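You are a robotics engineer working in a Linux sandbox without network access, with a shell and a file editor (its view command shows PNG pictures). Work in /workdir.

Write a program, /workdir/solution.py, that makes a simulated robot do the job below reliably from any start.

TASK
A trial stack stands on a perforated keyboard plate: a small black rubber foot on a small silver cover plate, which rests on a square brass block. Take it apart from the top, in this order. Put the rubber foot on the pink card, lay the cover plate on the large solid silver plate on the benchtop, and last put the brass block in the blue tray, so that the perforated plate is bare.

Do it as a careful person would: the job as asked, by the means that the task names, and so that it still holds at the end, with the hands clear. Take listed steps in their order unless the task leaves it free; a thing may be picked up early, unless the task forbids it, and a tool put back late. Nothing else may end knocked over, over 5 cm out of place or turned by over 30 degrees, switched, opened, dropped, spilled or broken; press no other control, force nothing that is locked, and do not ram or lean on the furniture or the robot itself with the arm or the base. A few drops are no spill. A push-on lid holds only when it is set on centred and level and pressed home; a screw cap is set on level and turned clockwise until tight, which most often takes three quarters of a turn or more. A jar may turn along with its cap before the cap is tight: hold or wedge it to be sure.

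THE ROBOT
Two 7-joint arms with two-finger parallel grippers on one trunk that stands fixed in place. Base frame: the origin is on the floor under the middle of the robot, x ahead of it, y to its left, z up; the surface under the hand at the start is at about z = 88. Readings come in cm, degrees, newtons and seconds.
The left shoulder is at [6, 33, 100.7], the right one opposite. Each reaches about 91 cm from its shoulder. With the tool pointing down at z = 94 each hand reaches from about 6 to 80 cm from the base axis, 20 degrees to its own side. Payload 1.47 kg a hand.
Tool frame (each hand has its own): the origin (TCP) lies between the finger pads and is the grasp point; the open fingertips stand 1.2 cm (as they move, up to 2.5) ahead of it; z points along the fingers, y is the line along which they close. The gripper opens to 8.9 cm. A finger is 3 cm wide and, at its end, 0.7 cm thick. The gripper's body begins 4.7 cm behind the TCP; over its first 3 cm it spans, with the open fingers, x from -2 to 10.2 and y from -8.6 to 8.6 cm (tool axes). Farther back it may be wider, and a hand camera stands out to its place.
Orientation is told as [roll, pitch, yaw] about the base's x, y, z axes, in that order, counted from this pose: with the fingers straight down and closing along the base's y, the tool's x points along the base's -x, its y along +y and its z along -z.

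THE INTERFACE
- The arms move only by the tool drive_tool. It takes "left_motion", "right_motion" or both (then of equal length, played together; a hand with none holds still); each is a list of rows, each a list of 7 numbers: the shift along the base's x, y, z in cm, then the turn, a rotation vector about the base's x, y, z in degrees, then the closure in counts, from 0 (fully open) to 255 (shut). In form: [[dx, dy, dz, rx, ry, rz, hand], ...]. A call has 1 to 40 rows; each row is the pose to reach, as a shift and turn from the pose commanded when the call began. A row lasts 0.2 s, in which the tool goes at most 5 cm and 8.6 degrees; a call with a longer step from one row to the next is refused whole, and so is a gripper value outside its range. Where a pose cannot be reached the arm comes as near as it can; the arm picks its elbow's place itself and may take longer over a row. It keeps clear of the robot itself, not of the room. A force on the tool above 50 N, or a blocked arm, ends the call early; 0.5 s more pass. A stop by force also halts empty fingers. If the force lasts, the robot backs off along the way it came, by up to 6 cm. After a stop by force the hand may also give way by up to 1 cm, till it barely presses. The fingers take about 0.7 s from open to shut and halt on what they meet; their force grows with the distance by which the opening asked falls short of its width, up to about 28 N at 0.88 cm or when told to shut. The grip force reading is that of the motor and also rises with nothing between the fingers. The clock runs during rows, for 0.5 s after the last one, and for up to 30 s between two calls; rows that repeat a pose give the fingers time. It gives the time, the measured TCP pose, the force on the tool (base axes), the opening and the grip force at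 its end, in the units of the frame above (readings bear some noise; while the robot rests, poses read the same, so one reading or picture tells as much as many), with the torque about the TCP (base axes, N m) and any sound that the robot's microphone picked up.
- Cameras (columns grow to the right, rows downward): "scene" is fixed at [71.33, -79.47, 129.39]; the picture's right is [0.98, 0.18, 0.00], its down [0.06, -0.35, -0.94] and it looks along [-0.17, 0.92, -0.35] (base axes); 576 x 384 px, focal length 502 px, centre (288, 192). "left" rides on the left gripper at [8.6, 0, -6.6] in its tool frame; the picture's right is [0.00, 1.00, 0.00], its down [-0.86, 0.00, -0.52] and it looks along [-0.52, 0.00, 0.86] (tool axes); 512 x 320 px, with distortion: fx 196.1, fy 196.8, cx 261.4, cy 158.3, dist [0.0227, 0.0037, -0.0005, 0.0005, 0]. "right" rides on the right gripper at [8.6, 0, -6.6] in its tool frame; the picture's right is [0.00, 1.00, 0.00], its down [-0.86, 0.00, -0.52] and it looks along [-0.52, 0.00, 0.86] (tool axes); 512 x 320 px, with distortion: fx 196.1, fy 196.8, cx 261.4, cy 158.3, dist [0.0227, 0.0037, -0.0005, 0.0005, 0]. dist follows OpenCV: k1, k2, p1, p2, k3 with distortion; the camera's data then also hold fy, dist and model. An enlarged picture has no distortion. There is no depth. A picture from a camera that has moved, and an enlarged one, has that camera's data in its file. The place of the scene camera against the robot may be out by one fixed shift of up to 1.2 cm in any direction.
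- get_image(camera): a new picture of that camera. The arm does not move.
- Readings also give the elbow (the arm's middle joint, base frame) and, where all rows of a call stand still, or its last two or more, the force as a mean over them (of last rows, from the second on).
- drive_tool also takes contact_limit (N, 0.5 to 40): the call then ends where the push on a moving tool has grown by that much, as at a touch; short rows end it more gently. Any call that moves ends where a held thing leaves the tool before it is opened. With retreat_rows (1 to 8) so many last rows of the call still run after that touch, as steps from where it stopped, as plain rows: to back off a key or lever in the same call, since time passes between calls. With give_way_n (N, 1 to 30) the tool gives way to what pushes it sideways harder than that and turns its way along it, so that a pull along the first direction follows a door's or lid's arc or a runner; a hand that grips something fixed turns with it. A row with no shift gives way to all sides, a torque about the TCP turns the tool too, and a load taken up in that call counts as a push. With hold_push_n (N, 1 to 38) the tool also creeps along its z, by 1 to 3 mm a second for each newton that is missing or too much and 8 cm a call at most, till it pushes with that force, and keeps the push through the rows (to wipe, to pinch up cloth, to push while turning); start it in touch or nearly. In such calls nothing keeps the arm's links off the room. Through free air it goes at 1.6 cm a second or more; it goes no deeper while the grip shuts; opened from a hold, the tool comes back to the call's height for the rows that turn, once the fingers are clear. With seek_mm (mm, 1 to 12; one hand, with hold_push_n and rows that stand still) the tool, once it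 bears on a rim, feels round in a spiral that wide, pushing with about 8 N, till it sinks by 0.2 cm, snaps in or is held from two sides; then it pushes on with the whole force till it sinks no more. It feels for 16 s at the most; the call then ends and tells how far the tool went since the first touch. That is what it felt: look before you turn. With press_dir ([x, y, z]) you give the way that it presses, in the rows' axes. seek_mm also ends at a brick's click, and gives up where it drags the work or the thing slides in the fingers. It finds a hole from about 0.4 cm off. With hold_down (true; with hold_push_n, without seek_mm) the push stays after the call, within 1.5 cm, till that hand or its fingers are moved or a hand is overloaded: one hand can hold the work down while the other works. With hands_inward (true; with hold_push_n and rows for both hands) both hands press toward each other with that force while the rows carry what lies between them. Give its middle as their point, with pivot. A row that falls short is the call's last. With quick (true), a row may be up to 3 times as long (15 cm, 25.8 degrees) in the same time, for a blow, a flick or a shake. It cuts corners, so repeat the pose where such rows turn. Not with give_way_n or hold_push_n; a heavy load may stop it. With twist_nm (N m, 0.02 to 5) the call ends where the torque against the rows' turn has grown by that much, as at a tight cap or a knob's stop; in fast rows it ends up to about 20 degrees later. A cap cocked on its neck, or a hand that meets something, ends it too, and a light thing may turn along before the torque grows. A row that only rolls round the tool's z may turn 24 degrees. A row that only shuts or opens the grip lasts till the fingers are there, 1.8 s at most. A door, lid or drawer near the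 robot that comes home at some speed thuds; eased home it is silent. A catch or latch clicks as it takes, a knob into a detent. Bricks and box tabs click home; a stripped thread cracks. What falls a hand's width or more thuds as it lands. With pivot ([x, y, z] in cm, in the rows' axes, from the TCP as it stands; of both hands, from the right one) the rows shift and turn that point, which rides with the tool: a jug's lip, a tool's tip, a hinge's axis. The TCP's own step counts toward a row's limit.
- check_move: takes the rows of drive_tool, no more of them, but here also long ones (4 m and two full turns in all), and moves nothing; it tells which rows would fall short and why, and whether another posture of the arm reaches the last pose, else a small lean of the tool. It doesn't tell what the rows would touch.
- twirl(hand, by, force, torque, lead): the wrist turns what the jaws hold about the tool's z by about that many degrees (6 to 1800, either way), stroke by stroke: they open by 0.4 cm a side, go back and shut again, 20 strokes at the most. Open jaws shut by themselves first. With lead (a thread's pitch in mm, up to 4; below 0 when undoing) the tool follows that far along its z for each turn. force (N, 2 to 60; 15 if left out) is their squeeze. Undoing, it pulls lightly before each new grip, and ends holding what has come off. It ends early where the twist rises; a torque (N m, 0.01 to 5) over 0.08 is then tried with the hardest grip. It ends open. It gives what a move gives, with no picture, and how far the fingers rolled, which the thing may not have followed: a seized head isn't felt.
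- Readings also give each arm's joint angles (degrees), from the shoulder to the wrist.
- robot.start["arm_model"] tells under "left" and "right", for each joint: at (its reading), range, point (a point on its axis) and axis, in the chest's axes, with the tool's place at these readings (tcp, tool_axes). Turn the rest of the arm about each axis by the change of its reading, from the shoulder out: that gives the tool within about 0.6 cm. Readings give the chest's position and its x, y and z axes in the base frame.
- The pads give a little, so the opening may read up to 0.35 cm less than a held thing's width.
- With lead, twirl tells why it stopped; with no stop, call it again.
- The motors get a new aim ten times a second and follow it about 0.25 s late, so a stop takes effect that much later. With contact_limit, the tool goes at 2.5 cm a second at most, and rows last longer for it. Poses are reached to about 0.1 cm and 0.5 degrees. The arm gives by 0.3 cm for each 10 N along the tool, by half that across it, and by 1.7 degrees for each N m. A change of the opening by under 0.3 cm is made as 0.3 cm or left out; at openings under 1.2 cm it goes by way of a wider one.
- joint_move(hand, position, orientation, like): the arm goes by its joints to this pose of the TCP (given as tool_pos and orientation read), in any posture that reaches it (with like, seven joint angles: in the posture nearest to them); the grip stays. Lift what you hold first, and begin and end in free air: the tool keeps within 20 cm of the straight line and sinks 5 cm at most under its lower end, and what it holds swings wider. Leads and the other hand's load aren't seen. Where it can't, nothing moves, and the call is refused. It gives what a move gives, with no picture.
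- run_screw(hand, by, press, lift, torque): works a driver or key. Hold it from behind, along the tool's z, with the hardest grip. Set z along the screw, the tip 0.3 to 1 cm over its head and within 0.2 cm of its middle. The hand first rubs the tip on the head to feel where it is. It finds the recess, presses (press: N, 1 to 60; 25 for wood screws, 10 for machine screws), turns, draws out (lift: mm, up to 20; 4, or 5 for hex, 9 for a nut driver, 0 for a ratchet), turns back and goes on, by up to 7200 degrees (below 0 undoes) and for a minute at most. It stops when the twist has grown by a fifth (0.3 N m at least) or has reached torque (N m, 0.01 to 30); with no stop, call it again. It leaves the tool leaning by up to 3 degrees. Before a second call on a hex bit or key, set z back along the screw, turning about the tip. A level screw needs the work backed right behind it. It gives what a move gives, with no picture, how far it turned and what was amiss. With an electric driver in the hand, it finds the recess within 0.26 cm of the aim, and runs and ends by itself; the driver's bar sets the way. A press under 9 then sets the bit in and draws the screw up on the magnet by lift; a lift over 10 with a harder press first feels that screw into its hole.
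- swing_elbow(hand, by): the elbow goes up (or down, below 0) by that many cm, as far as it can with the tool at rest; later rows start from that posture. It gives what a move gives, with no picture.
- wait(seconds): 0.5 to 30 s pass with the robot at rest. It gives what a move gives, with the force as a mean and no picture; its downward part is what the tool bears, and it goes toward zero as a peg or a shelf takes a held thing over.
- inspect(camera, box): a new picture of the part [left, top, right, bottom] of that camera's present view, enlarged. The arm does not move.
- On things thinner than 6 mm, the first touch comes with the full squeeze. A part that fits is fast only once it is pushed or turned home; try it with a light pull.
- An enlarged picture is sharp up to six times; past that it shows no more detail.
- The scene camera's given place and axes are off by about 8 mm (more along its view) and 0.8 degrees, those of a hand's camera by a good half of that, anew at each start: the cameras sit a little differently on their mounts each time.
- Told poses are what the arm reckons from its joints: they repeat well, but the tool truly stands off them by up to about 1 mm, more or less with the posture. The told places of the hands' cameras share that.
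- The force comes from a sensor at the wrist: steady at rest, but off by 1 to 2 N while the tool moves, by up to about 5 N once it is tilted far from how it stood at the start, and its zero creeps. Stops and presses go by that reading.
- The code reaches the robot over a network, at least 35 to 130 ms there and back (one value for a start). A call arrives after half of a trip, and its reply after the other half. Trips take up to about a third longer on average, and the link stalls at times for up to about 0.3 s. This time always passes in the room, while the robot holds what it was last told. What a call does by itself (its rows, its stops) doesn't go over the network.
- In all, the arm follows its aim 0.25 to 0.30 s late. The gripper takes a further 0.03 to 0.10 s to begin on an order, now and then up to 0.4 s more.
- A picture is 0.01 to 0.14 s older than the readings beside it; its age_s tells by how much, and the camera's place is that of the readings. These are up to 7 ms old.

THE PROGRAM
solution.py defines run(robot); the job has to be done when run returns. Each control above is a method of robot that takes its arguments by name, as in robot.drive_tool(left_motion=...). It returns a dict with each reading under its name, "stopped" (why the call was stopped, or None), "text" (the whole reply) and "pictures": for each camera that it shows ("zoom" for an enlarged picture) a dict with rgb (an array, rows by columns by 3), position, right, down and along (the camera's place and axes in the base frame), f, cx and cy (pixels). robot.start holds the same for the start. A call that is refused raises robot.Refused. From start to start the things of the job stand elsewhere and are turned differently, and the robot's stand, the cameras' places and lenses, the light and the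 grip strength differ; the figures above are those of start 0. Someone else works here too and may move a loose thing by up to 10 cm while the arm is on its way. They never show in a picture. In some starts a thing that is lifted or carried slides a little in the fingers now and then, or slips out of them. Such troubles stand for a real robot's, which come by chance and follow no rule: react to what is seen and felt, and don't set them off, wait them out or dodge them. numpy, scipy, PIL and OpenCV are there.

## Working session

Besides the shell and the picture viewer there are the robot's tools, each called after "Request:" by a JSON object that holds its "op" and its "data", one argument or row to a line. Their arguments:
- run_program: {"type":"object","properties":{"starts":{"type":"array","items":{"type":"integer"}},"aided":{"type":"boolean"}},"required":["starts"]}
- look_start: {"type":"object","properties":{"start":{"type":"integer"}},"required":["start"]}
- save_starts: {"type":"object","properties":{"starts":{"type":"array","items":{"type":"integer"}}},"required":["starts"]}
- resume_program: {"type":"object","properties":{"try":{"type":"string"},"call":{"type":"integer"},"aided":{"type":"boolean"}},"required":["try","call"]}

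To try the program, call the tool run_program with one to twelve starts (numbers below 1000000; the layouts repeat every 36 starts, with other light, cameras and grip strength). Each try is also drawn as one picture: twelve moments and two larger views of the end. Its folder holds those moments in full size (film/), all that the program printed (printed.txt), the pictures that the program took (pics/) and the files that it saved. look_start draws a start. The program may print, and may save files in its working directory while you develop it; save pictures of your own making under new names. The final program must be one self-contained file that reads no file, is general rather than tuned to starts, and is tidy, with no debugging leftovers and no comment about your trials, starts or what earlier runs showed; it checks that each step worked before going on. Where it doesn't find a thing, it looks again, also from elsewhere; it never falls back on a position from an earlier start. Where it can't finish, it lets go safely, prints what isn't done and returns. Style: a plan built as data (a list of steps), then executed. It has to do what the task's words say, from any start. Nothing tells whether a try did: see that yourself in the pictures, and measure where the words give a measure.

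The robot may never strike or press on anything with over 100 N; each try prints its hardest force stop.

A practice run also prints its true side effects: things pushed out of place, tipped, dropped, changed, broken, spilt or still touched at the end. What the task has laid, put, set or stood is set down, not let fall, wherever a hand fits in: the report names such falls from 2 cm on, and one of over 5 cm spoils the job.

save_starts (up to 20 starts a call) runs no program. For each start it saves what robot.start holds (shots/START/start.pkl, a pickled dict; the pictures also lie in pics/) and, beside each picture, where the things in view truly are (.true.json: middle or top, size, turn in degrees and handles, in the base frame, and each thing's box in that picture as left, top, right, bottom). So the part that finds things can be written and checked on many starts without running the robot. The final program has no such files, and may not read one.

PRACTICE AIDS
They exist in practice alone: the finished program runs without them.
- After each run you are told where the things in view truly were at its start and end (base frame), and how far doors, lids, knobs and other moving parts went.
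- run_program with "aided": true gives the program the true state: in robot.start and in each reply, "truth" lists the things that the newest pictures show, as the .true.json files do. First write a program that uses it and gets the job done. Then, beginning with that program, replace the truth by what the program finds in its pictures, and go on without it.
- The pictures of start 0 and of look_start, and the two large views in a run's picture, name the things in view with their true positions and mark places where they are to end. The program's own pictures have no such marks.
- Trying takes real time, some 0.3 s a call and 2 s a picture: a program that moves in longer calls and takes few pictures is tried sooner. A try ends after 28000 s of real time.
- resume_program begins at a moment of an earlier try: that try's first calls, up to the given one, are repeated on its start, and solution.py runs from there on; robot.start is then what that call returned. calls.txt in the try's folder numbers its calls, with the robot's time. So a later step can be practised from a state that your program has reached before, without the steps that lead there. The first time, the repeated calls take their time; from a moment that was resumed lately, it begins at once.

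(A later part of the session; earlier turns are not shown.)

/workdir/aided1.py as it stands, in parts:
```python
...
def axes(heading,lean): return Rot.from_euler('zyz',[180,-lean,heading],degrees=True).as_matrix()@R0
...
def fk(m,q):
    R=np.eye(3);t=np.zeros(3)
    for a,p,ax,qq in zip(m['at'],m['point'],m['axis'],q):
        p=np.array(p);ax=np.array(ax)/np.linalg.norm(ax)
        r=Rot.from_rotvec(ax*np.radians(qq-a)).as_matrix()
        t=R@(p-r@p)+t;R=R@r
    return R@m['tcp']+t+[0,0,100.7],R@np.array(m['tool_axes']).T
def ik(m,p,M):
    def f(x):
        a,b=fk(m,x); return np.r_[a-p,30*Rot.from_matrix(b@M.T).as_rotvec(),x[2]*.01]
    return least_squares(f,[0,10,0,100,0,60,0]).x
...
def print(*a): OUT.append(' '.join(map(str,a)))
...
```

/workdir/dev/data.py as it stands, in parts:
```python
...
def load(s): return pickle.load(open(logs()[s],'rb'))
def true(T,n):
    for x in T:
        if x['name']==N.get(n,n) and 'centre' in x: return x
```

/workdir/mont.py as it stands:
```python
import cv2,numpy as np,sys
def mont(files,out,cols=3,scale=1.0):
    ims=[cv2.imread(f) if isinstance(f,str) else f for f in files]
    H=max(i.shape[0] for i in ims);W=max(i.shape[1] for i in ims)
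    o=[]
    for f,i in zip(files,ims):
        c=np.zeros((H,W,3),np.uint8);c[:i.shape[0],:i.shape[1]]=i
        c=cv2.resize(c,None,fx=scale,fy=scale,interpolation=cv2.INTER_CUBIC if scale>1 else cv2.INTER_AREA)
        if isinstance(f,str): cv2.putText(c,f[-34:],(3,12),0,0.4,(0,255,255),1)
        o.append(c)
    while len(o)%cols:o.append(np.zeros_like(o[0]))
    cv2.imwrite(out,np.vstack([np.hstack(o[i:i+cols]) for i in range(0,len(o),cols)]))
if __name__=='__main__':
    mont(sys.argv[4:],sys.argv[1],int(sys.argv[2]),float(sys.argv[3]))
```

View /workdir/v/a.png

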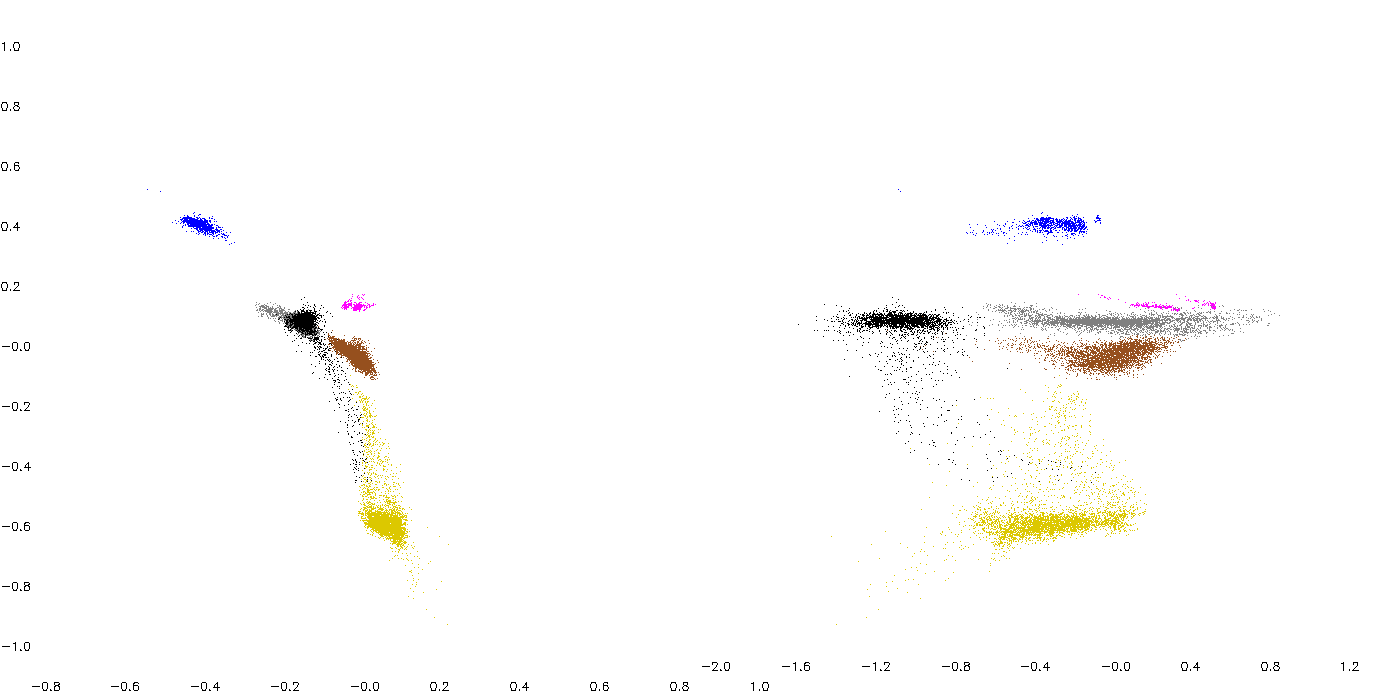

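```bash
cd /workdir && python3 - <<'E'
import pickle,numpy as np,aided1 as A
st=pickle.load(open('shots/3/start.pkl','rb'))
for h in('left','right'):
    m=st['arm_model'][h];print(m['range'])
    s=1 if h=='left' else -1
    for p in ((70,9,92),(45,10,92),(30,-3*s,92),(30,20*s,92),(55,36*s,92)):
        for hd,l in((0,0),(90,0),(-90,0),(-90*s,25),(0,30),(-140,0),(140,0)):
            j=A.ik(m,np.array(p,float),A.axes(hd,l));e=np.linalg.norm(A.fk(m,j)[0]-p)
            if h=='left':print(h[0],p,hd,l,j.round(0),round(e,1))
print(st.keys())
E
```

```text
[[-175.0, 175.0], [-116.0, 118.0], [-175.0, 175.0], [-3.0, 181.0], [-175.0, 175.0], [-95.0, 178.0], [-175.0, 175.0]]
l (70, 9, 92) 0 0 [21. 49.  0. 52.  0. 79. 21.] 0.0
l (70, 9, 92) 90 0 [ 21.  49.  -0.  52.   0.  79. 111.] 0.0
l (70, 9, 92) -90 0 [ 21.  49.  -0.  52.   0.  79. -69.] 0.0
l (70, 9, 92) -90 25 [ 13.  41.   0.  70.  27.  65. -87.] 0.0
l (70, 9, 92) 0 30 [ 22.  27.  -0.  99. -24.  28.  41.] 0.0
l (70, 9, 92) -140 0 [  21.   49.    0.   52.    0.   79. -119.] 0.0
l (70, 9, 92) 140 0 [ 21.  49.   0.  52.   0.  79. 161.] 0.0
l (45, 10, 92) 0 0 [ 31.  -0.  -0. 125.   0.  55.  31.] 0.0
l (45, 10, 92) 90 0 [ 31.  -0.  -0. 125.   0.  55. 121.] 0.0
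l (45, 10, 92) -90 0 [ 31.  -0.  -0. 125.   0.  55. -59.] 0.0
l (45, 10, 92) -90 25 [ 22.  -5.   0. 135.  33.  45. -91.] 0.0
l (45, 10, 92) 0 30 [ 34. -12.   0. 146. -40.  25.  67.] 0.0
l (45, 10, 92) -140 0 [  31.   -0.   -0.  125.    0.   55. -109.] 0.0
l (45, 10, 92) 140 0 [ 31.  -0.  -0. 125.   0.  55. 171.] 0.0
l (30, -3, 92) 0 0 [ 56.  -4.  -0. 129.   0.  54.  56.] 0.0
l (30, -3, 92) 90 0 [ 56.  -4.   0. 129.   0.  54. 146.] 0.0
l (30, -3, 92) -90 0 [ 56.  -4.  -0. 129.   0.  54. -34.] 0.0
l (30, -3, 92) -90 25 [ 52. -14.  -0. 147.  30.  31. -62.] 0.0
l (30, -3, 92) 0 30 [ 67. -10.  -0. 141. -41.  44.  96.] 0.0
l (30, -3, 92) -140 0 [ 56.  -4.  -0. 129.   0.  54. -84.] 0.0
l (30, -3, 92) 140 0 [ 56.  -4.   0. 129.   0.  54. 196.] 0.0
l (30, 20, 92) 0 0 [ 28. -38.  -0. 158.   0.  60.  28.] 0.0
l (30, 20, 92) 90 0 [ 28. -38.   0. 158.   0.  60. 118.] 0.0
l (30, 20, 92) -90 0 [ 28. -38.   0. 158.   0.  60. -62.] 0.0
l (30, 20, 92) -90 25 [ 11. -44.   0. 165.  29.  58. -95.] 0.0
l (30, 20, 92) 0 30 [ 40. -64.   0. 178. -27.  45.  56.] 0.0
l (30, 20, 92) -140 0 [  28.  -38.   -0.  158.    0.   60. -112.] 0.0
l (30, 20, 92) 140 0 [ 28. -38.   0. 158.   0.  60. 168.] 0.0
l (55, 36, 92) 0 0 [ -4.   7.  -0. 117.   0.  56.  -3.] 0.0
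l (55, 36, 92) 90 0 [ -4.   7.  -0. 117.   0.  56.  86.] 0.0
l (55, 36, 92) -90 0 [ -3.   7.   0. 117.   0.  56. -93.] 0.0
l (55, 36, 92) -90 25 [ -14.   11.   -0.  113.   27.   65. -117.] 0.0
l (55, 36, 92) 0 30 [ -3.  -6.   0. 145.   8.  11. -10.] 0.0
l (55, 36, 92) -140 0 [  -4.    7.    0.  117.    0.   56. -143.] 0.0
l (55, 36, 92) 140 0 [ -4.   7.  -0. 117.   0.  56. 136.] 0.0
[[-175.0, 175.0], [-116.0, 118.0], [-175.0, 175.0], [-3.0, 181.0], [-175.0, 175.0], [-95.0, 178.0], [-175.0, 175.0]]
dict_keys(['stopped', 'text', 't', 'left_tool_pos', 'left_orientation', 'left_force', 'left_wrist_torque', 'left_finger_gap', 'left_gripper_force', 'left_joint angles', 'left_elbow', 'right_tool_pos', 'right_orientation', 'right_force', 'right_wrist_torque', 'right_finger_gap', 'right_gripper_force', 'right_joint angles', 'right_elbow', 'chest position', 'chest axes', 'pictures', 'arm_model'])
```

```bash
mkdir -p /workdir/parts && cd /workdir && cat > parts/1_things.py <<'E'
"""Take the trial stack apart from the top and put each of its pieces in its place.

The hand cameras are first calibrated on the grain of the bench. Each thing is then found by
fitting its known outline and colour to pictures from several places. Every step of PLAN is
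repeated until a fresh look shows the piece at rest where it belongs.

Lengths are in cm, angles in degrees, forces in newtons, all in the base frame.
"""
import itertools
from dataclasses import dataclass

import cv2
import numpy as np
from scipy import fft
from scipy.ndimage import gaussian_filter1d
from scipy.optimize import least_squares
from scipy.spatial.transform import Rotation

UP = np.array([0.0, 0.0, 1.0])


# ---------------------------------------------------------------- the things

class Shape:
    """A flat thing: the outline of its top face, its openings, thickness and colour.

    colour    (red, blue, tolerance): log ratios to green, counted from the bench's own colour
    symmetry  the turn after which it looks the same
    tops      heights over the bench at which its top face is looked for
    wall      for a container, the thickness of its wall
    """

    RASTER = 20

    def __init__(self, name, outline, thickness, colour, symmetry, tops, openings=(), wall=None):
        self.name, self.thickness, self.colour = name, thickness, colour
        self.symmetry, self.tops, self.wall = symmetry, tops, wall
        self.outline = np.array(outline, float)
        self.radius = np.linalg.norm(self.outline, axis=1).max()
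        rims = [self.outline] + [np.array(o, float)[::-1] for o in openings]
        points, normals = [], []
        for rim in rims:
            for a, b in zip(rim, np.roll(rim, -1, axis=0)):
                length = np.linalg.norm(b - a)
                count = max(1, round(length / 0.35))
                points += [[*(a + (b - a) * (i + 0.5) / count), 0] for i in range(count)]
                normals += [[(b - a)[1] / length, (a - b)[0] / length, 0]] * count
        self.points, self.normals = np.array(points), np.array(normals)
        self.middle = int((self.radius + 4) * self.RASTER)
        solid = np.zeros((2 * self.middle + 1,) * 2, np.uint8)
        cv2.fillPoly(solid, [np.int32(np.round(r * self.RASTER + self.middle)) for r in rims], 1)
        inward, outward = (cv2.distanceTransform(m, cv2.DIST_L2, 5) for m in (solid, 1 - solid))
        self.depths = (inward - outward) / self.RASTER

    def depth(self, points):
        """How far points, given in the shape's own axes, lie inside it (negative outside)."""
        index = np.clip(np.round(points[..., :2] * self.RASTER).astype(int) + self.middle, 0, 2 * self.middle)
        return self.depths[index[..., 1], index[..., 0]]


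def box(x0, x1, y0, y1):
    return [(x0, y0), (x1, y0), (x1, y1), (x0, y1)]


def disc(radius):
    return [(radius * np.cos(a), radius * np.sin(a)) for a in np.radians(range(0, 360, 15))]


PINK, BLUE, BRASS = (0.02, 0.15, 0.08), (-0.38, 0.42, 0.25), (0.09, -0.58, 0.3)
SILVER, BLACK = (-0.14, 0.09, 0.085), None

FOOT = Shape("rubber foot", disc(0.98), 0.8, BLACK, symmetry=0, tops=(0.9, 2.6))
COVER = Shape(
    "cover plate",
    [(-3.68, -6.77), (2.7, -6.77), (3.4, -6.48), (3.72, -5.8), (3.64, 5.75), (3.35, 6.48), (2.65, 6.77),
     (0.65, 6.77), (0.65, 6.2), (-1.27, 6.2), (-1.27, 6.77), (-3.0, 6.77), (-3.48, 6.55), (-3.68, 6.05)],
    0.3, SILVER, symmetry=360, tops=(0.4, 1.2, 2.0),
    openings=[box(-3.22, 2.62, -0.07, 5.77),
              [(-3.18, -5.75), (2.65, -5.75), (2.65, -3.73), (0.75, -3.7), (0.72, -1.85), (-1.26, -1.85),
               (-1.33, -3.73), (-3.18, -3.73)]])
BLOCK = Shape("brass block", box(-2, 2, -2, 2), 1.4, BRASS, symmetry=90, tops=(1.6, 2.6))
CARD = Shape("pink card", box(-3.8, 3.8, -6.35, 6.35), 0.0, PINK, symmetry=180, tops=(0.0,))
PLATE = Shape(
    "solid plate",
    [(-11.65, -8.25), (11.7, -8.4), (11.7, -3.25), (10.9, -3.25), (10.9, -1.4), (10.35, -1.4), (10.35, 0.55),
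     (9.45, 0.55), (9.4, 5.2), (7.5, 5.2), (7.5, 7.6), (7.0, 8.2), (-9.6, 8.3), (-11.55, 6.4)],
    0.3, SILVER, symmetry=360, tops=(0.3,))
TRAY = Shape("blue tray", box(-6.5, 6.5, -5.5, 5.5), 2.0, BLUE, symmetry=180, tops=(2.0,), wall=0.5)


@dataclass
class Pose:
    """A place and the axes there. For a thing, the place is the middle of its top face."""
    place: np.ndarray
    axes: np.ndarray

    def to_world(self, points):
        return points @ self.axes.T + self.place

    def to_own(self, points):
        return (points - self.place) @ self.axes

    def raised(self, height):
        return Pose(self.place + height * UP, self.axes)


def turn(vector):
    return Rotation.from_rotvec(vector, degrees=True).as_matrix()


E
cat > parts/3_seeing.py <<'E'
# ---------------------------------------------------------------- seeing

def log_colours(rgb):
    """Per pixel: the log ratios of red and of blue to green, and the log brightness."""
    red, green, blue = np.moveaxis(np.log(cv2.GaussianBlur(np.float32(rgb), (0, 0), 0.7) + 6), -1, 0)
    return np.dstack([red - green, blue - green, (red + green + blue) / 3])


def camera_pose(picture, mount):
    """The told pose of a hand camera, corrected by the shift and turn of its mount."""
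    axes = np.column_stack([picture["right"], picture["down"], picture["along"]])
    return Pose(picture["position"] + axes @ mount[:3], axes @ turn(mount[3:6]))


def pixel_rays(picture, pixels):
    lens = np.array([[picture["f"], 0, picture["cx"]], [0, picture["fy"], picture["cy"]], [0, 0, 1]])
    flat = cv2.undistortPoints(np.float64(pixels).reshape(-1, 1, 2), lens, np.float64(picture["dist"]))
    return np.column_stack([flat.reshape(-1, 2), np.ones(len(flat))])


def calibrate(pictures, bench):
    """Find the camera's mount error and the bench's height and colour from the wood's grain."""
    colours = [log_colours(p["rgb"]) for p in pictures]
    wood = np.median([np.median(c[:200].reshape(-1, 3), axis=0) for c in colours], axis=0)
    sift = cv2.SIFT_create(1500, contrastThreshold=0.01, enable_precise_upscale=True)
    features = []
    for picture, colour in zip(pictures, colours):
        woody = np.linalg.norm(cv2.blur(colour - wood, (7, 7))[..., :2], axis=-1) < 0.08
        keys, codes = sift.detectAndCompute(cv2.cvtColor(picture["rgb"], cv2.COLOR_RGB2GRAY), np.uint8(woody))
        if len(keys) > 1:
            features.append((picture, pixel_rays(picture, [k.pt for k in keys]), codes))

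    def on_bench(picture, rays, guess):
        camera = camera_pose(picture, guess)
        rays = rays @ camera.axes.T
        return (camera.place + rays * (guess[6] - camera.place[2]) / rays[:, 2:])[:, :2]

    guess, pairs = np.r_[np.zeros(6), bench], []
    for (one, rays1, codes1), (two, rays2, codes2) in itertools.combinations(features, 2):
        matches = [m for m, other in cv2.BFMatcher().knnMatch(codes1, codes2, k=2) if m.distance < 0.8 * other.distance]
        a, b = rays1[[m.queryIdx for m in matches]], rays2[[m.trainIdx for m in matches]]
        near = np.linalg.norm(on_bench(one, a, guess) - on_bench(two, b, guess), axis=1) < 4
        pairs.append((one, a[near], two, b[near]))
    if sum(len(pair[1]) for pair in pairs) < 40:
        return None

    def mismatch(x):
        return np.concatenate([(on_bench(one, a, x) - on_bench(two, b, x)).ravel() for one, a, two, b in pairs])

    for scale in (0.5, 0.06):
        guess = least_squares(mismatch, guess, loss="cauchy", f_scale=scale).x
    return (guess[:6], guess[6], wood) if np.median(np.abs(mismatch(guess))) < 0.15 else None


class View:
    """A calibrated picture. The solids in hidden (sets of corner points) block part of it."""

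    def __init__(self, picture, mount, wood, hidden):
        self.picture = picture
        self.camera = camera_pose(picture, mount)
        self.colours = np.float32(log_colours(picture["rgb"]) - wood)
        self.clear = np.zeros(self.colours.shape[:2], np.float32)
        self.clear[3:-25, 3:-3] = 1
        for corners in hidden:
            cv2.fillConvexPoly(self.clear, cv2.convexHull(np.int32(self.pixels(corners))), 0)
        self.clear = cv2.erode(self.clear, np.ones((7, 7)))

    def pixels(self, points):
        lens, local = self.picture, self.camera.to_own(points)
        flat = np.clip(local[..., :2] / np.maximum(local[..., 2:], 0.5), -3, 3)
        square = (flat ** 2).sum(-1, keepdims=True)
        flat = flat * (1 + lens["dist"][0] * square + lens["dist"][1] * square ** 2)
        return np.float32(flat * [lens["f"], lens["fy"]] + [lens["cx"], lens["cy"]])

    def sample(self, points):
        """The colours at a two-dimensional array of points, and which of them can be seen."""
        pixels = self.pixels(points)
        return (cv2.remap(self.colours, pixels, None, cv2.INTER_CUBIC, borderMode=cv2.BORDER_REPLICATE),
                cv2.remap(self.clear, pixels, None, cv2.INTER_NEAREST))

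    def sharpness(self, points):
        """A weight that favours near and square-on views."""
        ray = self.camera.place - points
        return ray[..., 2] / np.linalg.norm(ray, axis=-1) ** 3


def likeness(shape, colours):
    """How much each colour is the shape's own, from 0 to 1."""
    if shape.colour is BLACK:
        off = np.maximum((colours[..., 2] + 1.3) / 0.75, np.linalg.norm(colours[..., :2] - SILVER[:2], axis=-1) / 0.3)
    else:
        off = np.linalg.norm(colours[..., :2] - shape.colour[:2], axis=-1) / shape.colour[2]
    return np.float32(np.clip(2 - 1.5 * off, 0, 1))


CONTRAST = np.float32([2, 2, 1])


def evidence(views, shape, grid, pitch):
    """Maps over a level grid: the shape's colour (-1 to 1), edge direction (doubled angle), edge strength."""
    maps, weights = np.zeros(grid.shape[:2] + (4,), np.float32), np.full(grid.shape[:2], 1e-9, np.float32)
    for view in views:
        colours, seen = view.sample(grid)
        gx, gy = (cv2.Sobel(colours, -1, *d, scale=1 / (8 * pitch)) * CONTRAST for d in ((1, 0), (0, 1)))
        xx, yy, xy = (cv2.GaussianBlur(m.sum(-1), (0, 0), 1) for m in (gx * gx, gy * gy, gx * gy))
        energy = xx + yy + 0.1
        weight = np.float32(seen * view.sharpness(grid))
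        layers = [2 * likeness(shape, colours) - 1, (xx - yy) / energy, 2 * xy / energy, (xx + yy) / energy]
        maps += np.dstack(layers) * weight[..., None]
        weights += weight
    return cv2.GaussianBlur(maps / weights[..., None], (0, 0), 1)[::2, ::2]


def template(shape, yaw, pitch):
    """Weights that, laid over the evidence maps, score the shape at that yaw from 0 to about 1."""
    half = int((shape.radius + 1.5) / pitch)
    line = np.arange(-half, half + 1) * pitch
    depth = shape.depth(np.dstack(np.meshgrid(line, line)) @ turn(yaw * UP)[:2, :2])
    gy, gx = np.gradient(depth)
    doubled = 2 * np.arctan2(gy, gx)
    rim, inside, around = (m / m.sum() for m in (np.exp(-(depth / pitch) ** 2), depth > 0.2, np.abs(depth + 0.9) < 0.5))
    plain = (depth > 0.5) / (depth > 0.5).sum()
    if shape is COVER:
        layers = [0.15 * inside, rim * np.cos(doubled), rim * np.sin(doubled), -0.3 * plain]
    else:
        layers = [0.3 * (inside - around), 0.4 * rim * np.cos(doubled), 0.4 * rim * np.sin(doubled), 0 * plain]
    return np.float32(np.dstack(layers))


def candidates(views, shape, bench, centre, reach, count):
    """The likeliest level poses of a shape within reach of a centre, as (score, pose), best first."""
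    pitch = 0.2 if shape in (FOOT, COVER) else 0.35
    half = int((reach + shape.radius + 2) / pitch)
    line = np.arange(-2 * half, 2 * half + 1) * pitch / 2
    x, y = np.meshgrid(centre[0] + line, centre[1] + line)
    size = (fft.next_fast_len(2 * half + 1, True),) * 2
    spectra = np.array([fft.rfft2(evidence(views, shape, np.dstack([x, y, 0 * x + bench + top]), pitch / 2), size, (0, 1))
                        for top in shape.tops])
    x, y = x[::2, ::2], y[::2, ::2]
    best, yaws = np.full((len(shape.tops), *x.shape), -1.0), np.zeros((len(shape.tops), *x.shape))
    for yaw in np.arange(0, max(shape.symmetry, 1), np.degrees(2 * pitch / shape.radius)):
        weights = template(shape, yaw, pitch)
        scores = fft.irfft2((spectra * fft.rfft2(weights, size, (0, 1)).conj()).sum(-1), size)
        scores = np.roll(scores, len(weights) // 2, (1, 2))[:, :len(x), :len(x)]
        yaws[scores > best] = yaw
        best = np.maximum(best, scores)
    best[:, np.hypot(x - centre[0], y - centre[1]) > reach] = -1
    found = []
    for _ in range(count):
        level, row, column = index = np.unravel_index(best.argmax(), best.shape)
        place = np.array([x[row, column], y[row, column], bench + shape.tops[level]])
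        found.append((best[index], Pose(place, turn(yaws[index] * UP))))
        best[:, np.hypot(x - place[0], y - place[1]) < 1.5] = -1
    return found


def silhouette(view, shape, pose, span):
    """Look across the predicted silhouette for the true one.

    Gives, for the outline points in sight: the points (own axes), how far outside them the
    edge lies, the planes through the camera and that edge, and whether the edge is distinct.
    """
    own, normals = shape.points.copy(), shape.normals @ pose.axes.T
    facing = ((view.camera.place - pose.to_world(own)) * normals).sum(1) > 0
    if shape.colour is not SILVER:
        own[facing, 2] = -shape.thickness
    points, tangents = pose.to_world(own), np.cross(pose.axes[:, 2], normals)
    steps = np.arange(-span - 0.12, span + 0.13, 0.03)
    lines = points[:, None] + steps[:, None] * normals[:, None]
    samples = [view.sample(lines + along * tangents[:, None]) for along in (-0.1, 0, 0.1)]
    colours, seen = np.mean([s[0] for s in samples], axis=0), samples[1][1].min(1) > 0
    slope = gaussian_filter1d(colours, 1.0, axis=1, order=1) / 0.03
    if shape.colour is BLACK:
        strength = slope[..., 2]
    elif shape.colour is SILVER:
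        strength = np.linalg.norm(slope * CONTRAST, axis=-1)
    else:
        strength = -2 * slope[..., :2] @ shape.colour[:2] / np.linalg.norm(shape.colour[:2])
    pick = (np.sqrt(np.maximum(strength, 0)) * np.exp(-0.5 * (steps / (1.5 * span)) ** 2))[:, 4:-4].argmax(1) + 4
    planes = np.cross(tangents, points + steps[pick, None] * normals - view.camera.place)
    planes /= np.linalg.norm(planes, axis=1, keepdims=True)
    distinct = strength[np.arange(len(pick)), pick] > (0.2 if shape.colour is SILVER else 0.5)
    return own[seen], steps[pick][seen], planes[seen], distinct[seen]


def refine(views, shape, start):
    """Fit a pose to the silhouettes. Gives the pose and the share of the outline that it explains."""
    loose = len(shape.tops) > 1
    tilt = 0.01 if loose and shape is not FOOT else 10
    stiffness = np.array([0.01, 0.01, 0.1 if loose else 50, tilt, tilt, 0.001 if shape.symmetry else 10])

    def moved(x):
        return Pose(start.place + x[:3], turn(x[3:]) @ start.axes)

    def mismatch(x):
        pose = moved(x)
        return np.concatenate([((pose.to_world(own[ok]) - view.camera.place) * planes[ok]).sum(1)
                               for view, (own, _, planes, ok) in zip(views, edges)] + [x * stiffness])

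    x = np.zeros(6)
    for span in (0.7, 0.7, 0.45, 0.3, 0.3):
        edges = [silhouette(view, shape, moved(x), span) for view in views]
        x = least_squares(mismatch, x, loss="cauchy", f_scale=span / 4, x_scale=[1, 1, 1, 10, 10, 10], max_nfev=15).x
    edges = [silhouette(view, shape, moved(x), 0.3) for view in views]
    hits = np.concatenate([ok & (np.abs(offset) < 0.15) for _, offset, _, ok in edges])
    return moved(x), hits.sum() / max(len(hits), 0.4 * len(shape.points))


E
cat > dev/tv.py <<'E'
import sys;sys.path.insert(0,'/workdir/dev');sys.path.insert(0,'/workdir')
import numpy as np,pickle,data,time,os
exec(open('/workdir/parts/1_things.py').read()+open('/workdir/parts/3_seeing.py').read())
SH=dict(foot=FOOT,cover=COVER,block=BLOCK,card=CARD,base=PLATE,tray=TRAY)
def ahead(g): return np.sqrt(5.5**2-(g/2-.89)**2)-2.95
def fingers(gap):
    return [np.array([[x,s*y,z] for x in(-1.7,1.7) for y,z in((gap/2-.1,ahead(gap)+.1),(gap/2+1,ahead(gap)+.1),(gap/2-.4,-4.7),(gap/2+2.5,-2),(gap/2+3,-4.7))]) for s in(-1,1)]
def getcal():
    if os.path.exists('/workdir/dev/cal2.pkl'): return pickle.load(open('/workdir/dev/cal2.pkl','rb'))
    C={}
    for s in range(16):
        L=data.load(s)
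        for h in('left','right'):
            C[s,h]=calibrate([l['pic'] for l in L if l['h']==h and l['tag'] in('cal','survey')],88);print(s,h,C[s,h][0].round(2),round(C[s,h][1],2))
    pickle.dump(C,open('/workdir/dev/cal2.pkl','wb'));return C
CAL=getcal()
def mk(s,l):
    m,z,w=CAL[s,l['h']];t=Pose(l['p'],l['M'])
    return View(l['pic'],m,w,[t.to_world(f) for f in fingers(l['gap'])])
def yaw(p): return np.degrees(np.arctan2(p.axes[1,0],p.axes[0,0]))
def tilt(p): return np.degrees(np.arccos(min(1,p.axes[2,2])))
def err(n,p,t):
    sh=SH[n];c=p.to_world(np.array([0,0,-sh.thickness/2]))
    sy=sh.symmetry or 1e-6
    dy=(yaw(p)-(t['yaw']+(0 if n=='tray' else 90))+sy/2)%sy-sy/2
    return np.r_[c-t['centre'],dy,tilt(p)]
E
python3 - <<'E'
exec(open('/workdir/dev/tv.py').read())
import mont
ims=[]
for s,tag in((0,'survey'),(2,'cal'),(3,'hover_foot'),(4,'hover_cover'),(5,'hover_block'),(6,'carry_foot'),(8,'carry_cover'),(10,'carry_block'),(13,'carry_block')):
    l=[l for l in data.load(s) if l['tag']==tag][-1];v=mk(s,l)
    im=l['pic']['rgb'][...,::-1].copy();im[v.clear==0,2]+=70;ims.append(im)
mont.mont(ims,'v/a.png',3,1)
E
```

```text
0 left [-0.38  0.31 -0.66 -0.02 -0.31  0.13] 88.04
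0 right [ 0.05 -0.35 -0.9  -0.17  0.83 -0.  ] 88.01
1 left [-0.22 -0.32 -0.12 -0.22  0.09 -0.06] 88.1
1 right [ 0.64 -0.14  0.42 -0.01 -0.01 -0.1 ] 87.99
2 left [-0.09 -0.26  0.14  0.09 -0.15 -0.21] 88.07
2 right [ 0.3   0.77 -0.72  0.06  0.51 -0.17] 88.22
3 left [-0.14  0.57 -0.03 -0.02 -0.04 -0.39] 88.02
3 right [ 0.19 -0.42  0.08 -0.09  0.04 -0.76] 87.99
4 left [ 0.13 -0.61  0.35  0.07 -0.43 -0.38] 88.06
4 right [-0.08  0.06  0.2   0.26 -0.21  0.46] 87.97
5 left [ 0.13 -0.16  0.09  0.03 -0.34 -0.63] 88.01
5 right [-0.34  0.39 -0.02 -0.59  0.    0.12] 88.09
6 left [ 0.1  -0.07 -1.18  0.42  0.51  0.37] 88.05
6 right [ 0.45 -0.17  0.71  0.04  0.22 -0.07] 87.95
7 left [ 0.48  0.11  1.61 -0.09  0.12  0.48] 88.08
7 right [ 0.01 -0.08  0.85 -0.54  0.53  0.39] 87.99
8 left [-0.03  0.29 -0.74 -0.    0.31 -0.13] 88.07
8 right [ 0.57 -0.18  0.24 -0.4   0.01 -0.07] 88.21
9 left [ 0.19 -0.25  0.73  0.05  0.13  0.35] 88.06
9 right [-0.26  0.18 -1.38 -0.14  0.42 -0.43] 87.98
10 left [ 0.18  0.04  0.53  0.22  0.04 -0.03] 88.03
10 right [ 0.34 -0.27 -0.39 -0.1   0.16 -0.27] 87.98
11 left [ 0.23  0.19 -0.67  0.55  0.02 -0.37] 88.11
11 right [-0.02 -0.24 -0.02 -0.03  0.14 -0.28] 88.03
12 left [-0.03 -0.3  -0.11 -0.3   0.51  0.03] 88.05
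12 right [ 0.32  0.27 -0.89 -0.46  0.08 -0.55] 88.03
13 left [-0.23 -0.19 -0.08 -0.1  -0.14  0.37] 88.07
13 right [ 0.65  0.36  0.7  -0.24  0.31 -0.03] 87.98
14 left [ 0.32 -0.76 -0.4  -0.04 -0.16 -0.01] 88.12
14 right [ 0.43  0.39 -0.15  0.33  0.14 -0.05] 88.03
15 left [ 0.2   0.1   0.18  0.15  1.02 -0.14] 88.1
15 right [ 0.2   0.12  0.01  0.25  0.41 -0.29] 88.0
```

View /workdir/v/a.png

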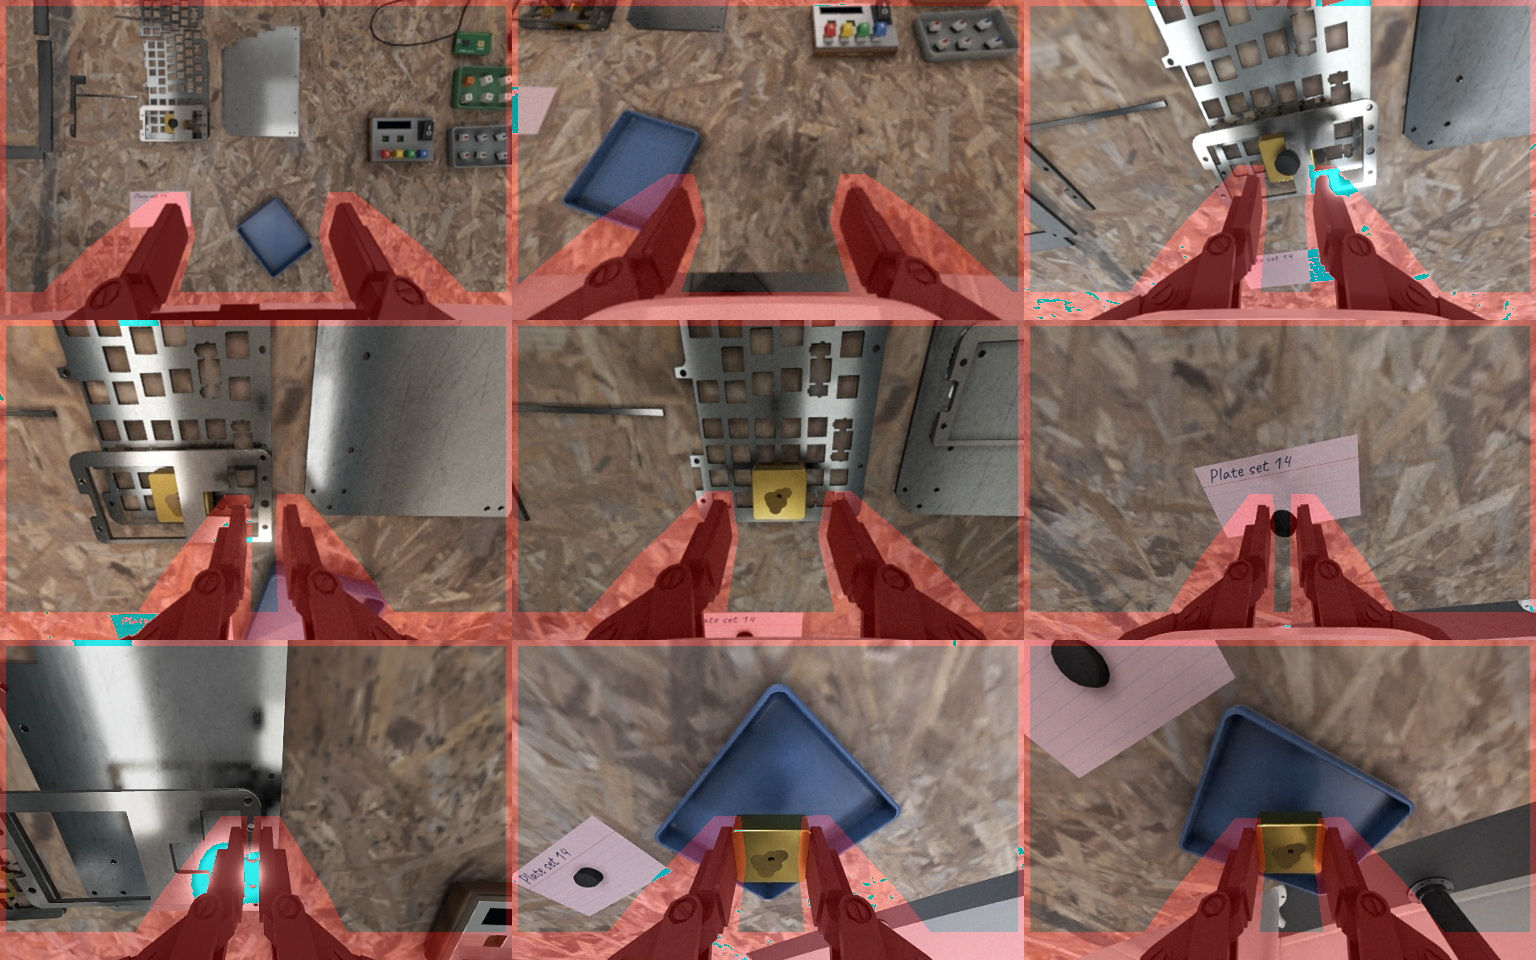

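```bash
cd /workdir && sed -i 's/(gap\/2+2.5,-2),(gap\/2+3,-4.7)/(gap\/2+1.8,-2),(gap\/2+2.6,-4.7)/' dev/tv.py && sed -i 's/self.clear\[3:-25, 3:-3\]/self.clear[3:-32, 3:-3]/' parts/3_seeing.py && cat > dev/t1.py <<'E'
exec(open('/workdir/dev/tv.py').read())
np.set_printoptions(suppress=True,linewidth=200,precision=2)
cv2.setNumThreads(1)
def test(s,ls,n,centre,reach,tag):
    vs=[mk(s,l) for l in ls];t=None
    for l in ls: t=data.true(l['truth'],n) or t
    t0=time.time()
    c=candidates(vs,SH[n],88.03,t['centre'] if centre is None else centre,reach,2)
    t1=time.time()
    r=[refine(vs,SH[n],p) for _,p in c]
    print(f'{s:2d} {tag:8s} {n:5s} score {c[0][0]:.2f} fit {r[0][1]:.2f} err',err(n,r[0][0],t),f'| 2nd {c[1][0]:.2f} fit {r[1][1]:.2f} d {np.linalg.norm(r[1][0].place-r[0][0].place):.1f} | {t1-t0:.1f}s {time.time()-t1:.1f}s')
if __name__=='__main__':
  mode=sys.argv[1];names=sys.argv[2].split(',')
  for n in names:
    for s in eval(sys.argv[3]) if len(sys.argv)>3 else range(16):
        L=data.load(s)
        if mode=='survey': test(s,[l for l in L if l['tag'] in('cal','survey')],n,np.array([60,-8]),45,mode)
        elif mode=='look': test(s,[l for l in L if l['tag']==n+'_wide'][:2],n,None,14,mode)
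        elif mode=='zoom': test(s,[l for l in L if l['tag']==n][:2],n,None,14,mode)
        elif mode=='done':
            ls=[l for l in L if l['tag']=='done_'+n+'_wide']
            if ls:test(s,ls,n,None,14,mode)
        elif mode=='hover': test(s,[l for l in L if l['tag']=='hover_'+n][:1],n,None,10,mode)
        elif mode=='goal':
            ls=[l for l in L if l['tag']=='carry_'+dict(card='foot',base='cover',tray='block')[n]][-1:]
            if ls:test(s,ls,n,None,13,mode)
E
(python3 dev/t1.py survey cover,card > /tmp/a.txt 2>&1 &  python3 dev/t1.py survey base,tray > /tmp/b.txt 2>&1; wait); cat /tmp/a.txt /tmp/b.txt
```

```text
 0 survey   cover score 0.63 fit 0.87 err [ 0.03 -0.07 -0.06  0.17  0.71] | 2nd 0.30 fit 0.21 d 62.5 | 11.3s 0.5s
 1 survey   cover score 0.64 fit 0.88 err [-0.11 -0.08  0.06  0.15  0.27] | 2nd 0.31 fit 0.22 d 60.4 | 11.1s 0.5s
 2 survey   cover score 0.63 fit 0.87 err [ 0.03 -0.13 -0.01  0.08  0.33] | 2nd 0.27 fit 0.43 d 19.3 | 11.3s 0.5s
 3 survey   cover score 0.57 fit 0.87 err [-0.    0.01  0.01  0.43  0.05] | 2nd 0.32 fit 0.21 d 52.8 | 11.8s 0.5s
 4 survey   cover score 0.58 fit 0.84 err [ 0.01 -0.08 -0.08  0.03  0.61] | 2nd 0.27 fit 0.44 d 19.5 | 10.9s 0.5s
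 5 survey   cover score 0.61 fit 0.91 err [ 0.09 -0.07 -0.02 -0.1   0.62] | 2nd 0.27 fit 0.34 d 26.7 | 10.6s 0.4s
 6 survey   cover score 0.63 fit 0.91 err [ 0.02 -0.06 -0.05 -0.06  0.47] | 2nd 0.30 fit 0.23 d 62.9 | 10.7s 0.5s
 7 survey   cover score 0.60 fit 0.90 err [-0.03 -0.16 -0.03 -0.2   0.71] | 2nd 0.28 fit 0.36 d 43.9 | 10.7s 0.5s
 8 survey   cover score 0.62 fit 0.91 err [-0.08  0.02  0.19  0.17  0.25] | 2nd 0.32 fit 0.36 d 19.3 | 10.8s 0.5s
 9 survey   cover score 0.61 fit 0.89 err [-0.04 -0.1  -0.09  0.19  0.82] | 2nd 0.32 fit 0.21 d 51.0 | 10.9s 0.4s
10 survey   cover score 0.57 fit 0.87 err [ 0.01 -0.11 -0.05  0.2   0.35] | 2nd 0.30 fit 0.41 d 23.0 | 10.7s 0.5s
11 survey   cover score 0.59 fit 0.87 err [-0.06 -0.06  0.06  0.4   0.45] | 2nd 0.32 fit 0.16 d 52.3 | 10.9s 0.5s
12 survey   cover score 0.63 fit 0.91 err [ 0.06 -0.01 -0.04  0.04  0.53] | 2nd 0.27 fit 0.65 d 63.2 | 11.1s 0.5s
13 survey   cover score 0.61 fit 0.92 err [ 0.02 -0.15 -0.01 -0.01  0.37] | 2nd 0.29 fit 0.67 d 62.7 | 11.4s 0.5s
14 survey   cover score 0.61 fit 0.88 err [ 0.01 -0.11 -0.    0.39  0.6 ] | 2nd 0.29 fit 0.23 d 48.9 | 11.8s 0.5s
15 survey   cover score 0.57 fit 0.88 err [-0.04 -0.09 -0.08 -0.08  0.47] | 2nd 0.24 fit 0.40 d 45.8 | 11.3s 0.5s
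 0 survey   card  score 0.82 fit 0.50 err [ 0.06 -0.04  0.03 -0.5   0.  ] | 2nd 0.54 fit 0.26 d 1.8 | 1.0s 0.3s
 1 survey   card  score 0.80 fit 0.39 err [-0.07 -0.01  0.03 -0.32  0.  ] | 2nd 0.51 fit 0.19 d 1.8 | 1.1s 0.3s
 2 survey   card  score 0.85 fit 0.50 err [ 0.04 -0.12  0.03 -0.1   0.  ] | 2nd 0.55 fit 0.26 d 1.8 | 1.0s 0.3s
 3 survey   card  score 0.83 fit 0.34 err [ 0.08  0.01  0.03 -0.26  0.  ] | 2nd 0.53 fit 0.17 d 1.7 | 0.9s 0.2s
 4 survey   card  score 0.80 fit 0.63 err [ 0.05  0.05  0.2  -0.14  0.  ] | 2nd 0.54 fit 0.40 d 1.8 | 1.0s 0.3s
 5 survey   card  score 0.82 fit 0.62 err [ 0.07 -0.    0.03 -0.23  0.  ] | 2nd 0.55 fit 0.33 d 1.6 | 1.0s 0.3s
 6 survey   card  score 0.83 fit 0.58 err [-0.04 -0.02  0.33 -0.29  0.  ] | 2nd 0.54 fit 0.27 d 1.7 | 1.1s 0.3s
 7 survey   card  score 0.83 fit 0.40 err [ 0.03 -0.11  0.03 -0.56  0.  ] | 2nd 0.55 fit 0.21 d 1.6 | 1.0s 0.3s
 8 survey   card  score 0.81 fit 0.57 err [ 0.01  0.01  0.22 -0.48  0.  ] | 2nd 0.53 fit 0.27 d 1.7 | 1.0s 0.3s
 9 survey   card  score 0.82 fit 0.34 err [ 0.05  0.05  0.03 -0.14  0.  ] | 2nd 0.54 fit 0.16 d 1.7 | 1.0s 0.3s
10 survey   card  score 0.83 fit 0.36 err [0.05 0.03 0.03 0.05 0.  ] | 2nd 0.54 fit 0.20 d 1.7 | 1.0s 0.3s
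11 survey   card  score 0.83 fit 0.42 err [0.03 0.02 0.03 0.15 0.  ] | 2nd 0.53 fit 0.20 d 1.7 | 1.0s 0.2s
12 survey   card  score 0.85 fit 0.60 err [ 0.13  0.05  0.03 -0.23  0.  ] | 2nd 0.56 fit 0.31 d 1.6 | 1.0s 0.3s
13 survey   card  score 0.85 fit 0.61 err [ 0.06 -0.09  0.03 -0.27  0.  ] | 2nd 0.55 fit 0.30 d 1.7 | 1.0s 0.2s
14 survey   card  score 0.83 fit 0.36 err [ 0.04 -0.1   0.03 -0.16  0.  ] | 2nd 0.55 fit 0.16 d 1.6 | 1.0s 0.3s
15 survey   card  score 0.84 fit 0.52 err [ 0.05 -0.02  0.03 -0.06  0.  ] | 2nd 0.55 fit 0.23 d 1.8 | 1.0s 0.3s
 0 survey   base  score 0.79 fit 0.96 err [0.03 0.01 0.02 0.89 0.38] | 2nd 0.56 fit 0.67 d 2.2 | 1.8s 0.5s
 1 survey   base  score 0.82 fit 0.95 err [-0.14  0.18  0.21  0.98  0.  ] | 2nd 0.59 fit 0.64 d 2.2 | 1.8s 0.5s
 2 survey   base  score 0.73 fit 0.92 err [-0.02 -0.06  0.08  0.59  0.  ] | 2nd 0.58 fit 0.63 d 2.2 | 1.7s 0.4s
 3 survey   base  score 0.81 fit 0.93 err [-0.02  0.18  0.13  0.81  0.  ] | 2nd 0.59 fit 0.63 d 2.2 | 1.8s 0.5s
 4 survey   base  score 0.79 fit 0.93 err [-0.08 -0.01  0.08  0.97  0.6 ] | 2nd 0.56 fit 0.64 d 1.1 | 1.9s 0.5s
 5 survey   base  score 0.81 fit 0.99 err [0.08 0.03 0.16 0.64 0.74] | 2nd 0.59 fit 0.71 d 2.2 | 1.8s 0.4s
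 6 survey   base  score 0.80 fit 0.97 err [-0.02 -0.07  0.15  0.98  0.66] | 2nd 0.58 fit 0.65 d 2.2 | 1.9s 0.5s
 7 survey   base  score 0.81 fit 0.97 err [-0.05 -0.09  0.08  0.7   0.  ] | 2nd 0.59 fit 0.73 d 2.2 | 1.8s 0.5s
 8 survey   base  score 0.82 fit 0.95 err [-0.06  0.19  0.34  0.99  0.41] | 2nd 0.59 fit 0.67 d 2.2 | 1.7s 0.4s
 9 survey   base  score 0.80 fit 0.95 err [-0.01 -0.04  0.01  0.63  0.3 ] | 2nd 0.59 fit 0.64 d 2.2 | 1.7s 0.4s
10 survey   base  score 0.82 fit 0.98 err [ 0.01 -0.11  0.04  0.61  0.42] | 2nd 0.60 fit 0.66 d 2.2 | 1.8s 0.5s
11 survey   base  score 0.81 fit 0.98 err [0.05 0.09 0.11 0.93 0.  ] | 2nd 0.61 fit 0.67 d 2.2 | 1.8s 0.4s
12 survey   base  score 0.77 fit 0.94 err [0.03 0.   0.06 0.93 0.5 ] | 2nd 0.57 fit 0.70 d 2.2 | 1.7s 0.5s
13 survey   base  score 0.78 fit 0.91 err [ 0.01 -0.1   0.08  0.72  0.  ] | 2nd 0.57 fit 0.68 d 2.2 | 1.9s 0.5s
14 survey   base  score 0.81 fit 0.97 err [ 0.02 -0.16  0.11  0.62  0.  ] | 2nd 0.59 fit 0.66 d 2.2 | 1.9s 0.5s
15 survey   base  score 0.82 fit 0.94 err [-0.09  0.02  0.08  0.77  0.  ] | 2nd 0.59 fit 0.74 d 2.2 | 1.9s 0.5s
 0 survey   tray  score 0.87 fit 0.68 err [ 0.02 -0.16  0.03 -0.04  0.  ] | 2nd 0.59 fit 0.69 d 0.0 | 1.1s 0.3s
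 1 survey   tray  score 0.89 fit 0.82 err [ 0.14 -0.01  0.03  0.13  3.92] | 2nd 0.59 fit 0.42 d 2.7 | 1.1s 0.3s
 2 survey   tray  score 0.83 fit 0.61 err [ 0.04 -0.21  0.03  0.17  0.  ] | 2nd 0.58 fit 0.58 d 0.1 | 1.2s 0.4s
 3 survey   tray  score 0.85 fit 0.52 err [-0.06 -0.36  0.03  0.23  0.  ] | 2nd 0.61 fit 0.31 d 0.7 | 1.1s 0.3s
 4 survey   tray  score 0.83 fit 0.52 err [ 0.05 -0.2   0.03  0.66  0.  ] | 2nd 0.54 fit 0.39 d 1.6 | 1.1s 0.3s
 5 survey   tray  score 0.88 fit 0.92 err [ 0.05 -0.29  0.03 -0.88  4.19] | 2nd 0.55 fit 0.35 d 2.4 | 1.1s 0.3s
 6 survey   tray  score 0.87 fit 0.75 err [-0.04  0.08 -0.3  -0.    0.  ] | 2nd 0.54 fit 0.75 d 0.1 | 1.1s 0.3s
 7 survey   tray  score 0.83 fit 0.50 err [-0.18 -0.03  0.03  0.38  0.  ] | 2nd 0.60 fit 0.58 d 0.1 | 1.1s 0.3s
 8 survey   tray  score 0.88 fit 0.72 err [-0.23 -0.07  0.03  0.55  0.  ] | 2nd 0.61 fit 0.36 d 1.4 | 1.1s 0.3s
 9 survey   tray  score 0.85 fit 0.52 err [ 0.03 -0.09  0.03  0.06  0.  ] | 2nd 0.57 fit 0.25 d 2.6 | 1.0s 0.3s
10 survey   tray  score 0.83 fit 0.58 err [-0.18 -0.01  0.03  0.37  0.  ] | 2nd 0.56 fit 0.33 d 2.0 | 1.1s 0.3s
11 survey   tray  score 0.61 fit 0.57 err [-0.22  0.13  0.03  1.54  0.  ] | 2nd 0.52 fit 0.12 d 3.1 | 1.1s 0.3s
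12 survey   tray  score 0.87 fit 0.67 err [-0.09 -0.13  0.03  0.56  0.  ] | 2nd 0.54 fit 0.32 d 2.3 | 1.0s 0.3s
13 survey   tray  score 0.77 fit 0.53 err [-0.13 -0.39  0.03  1.22  0.  ] | 2nd 0.61 fit 0.32 d 0.6 | 1.0s 0.3s
14 survey   tray  score 0.88 fit 0.65 err [ 0.05 -0.05  0.03 -0.12  0.  ] | 2nd 0.59 fit 0.65 d 0.0 | 1.0s 0.3s
15 survey   tray  score 0.49 fit 0.40 err [  1.26  -0.6    0.03 -89.7    0.  ] | 2nd 0.47 fit 0.64 d 1.7 | 1.1s 0.3s
```

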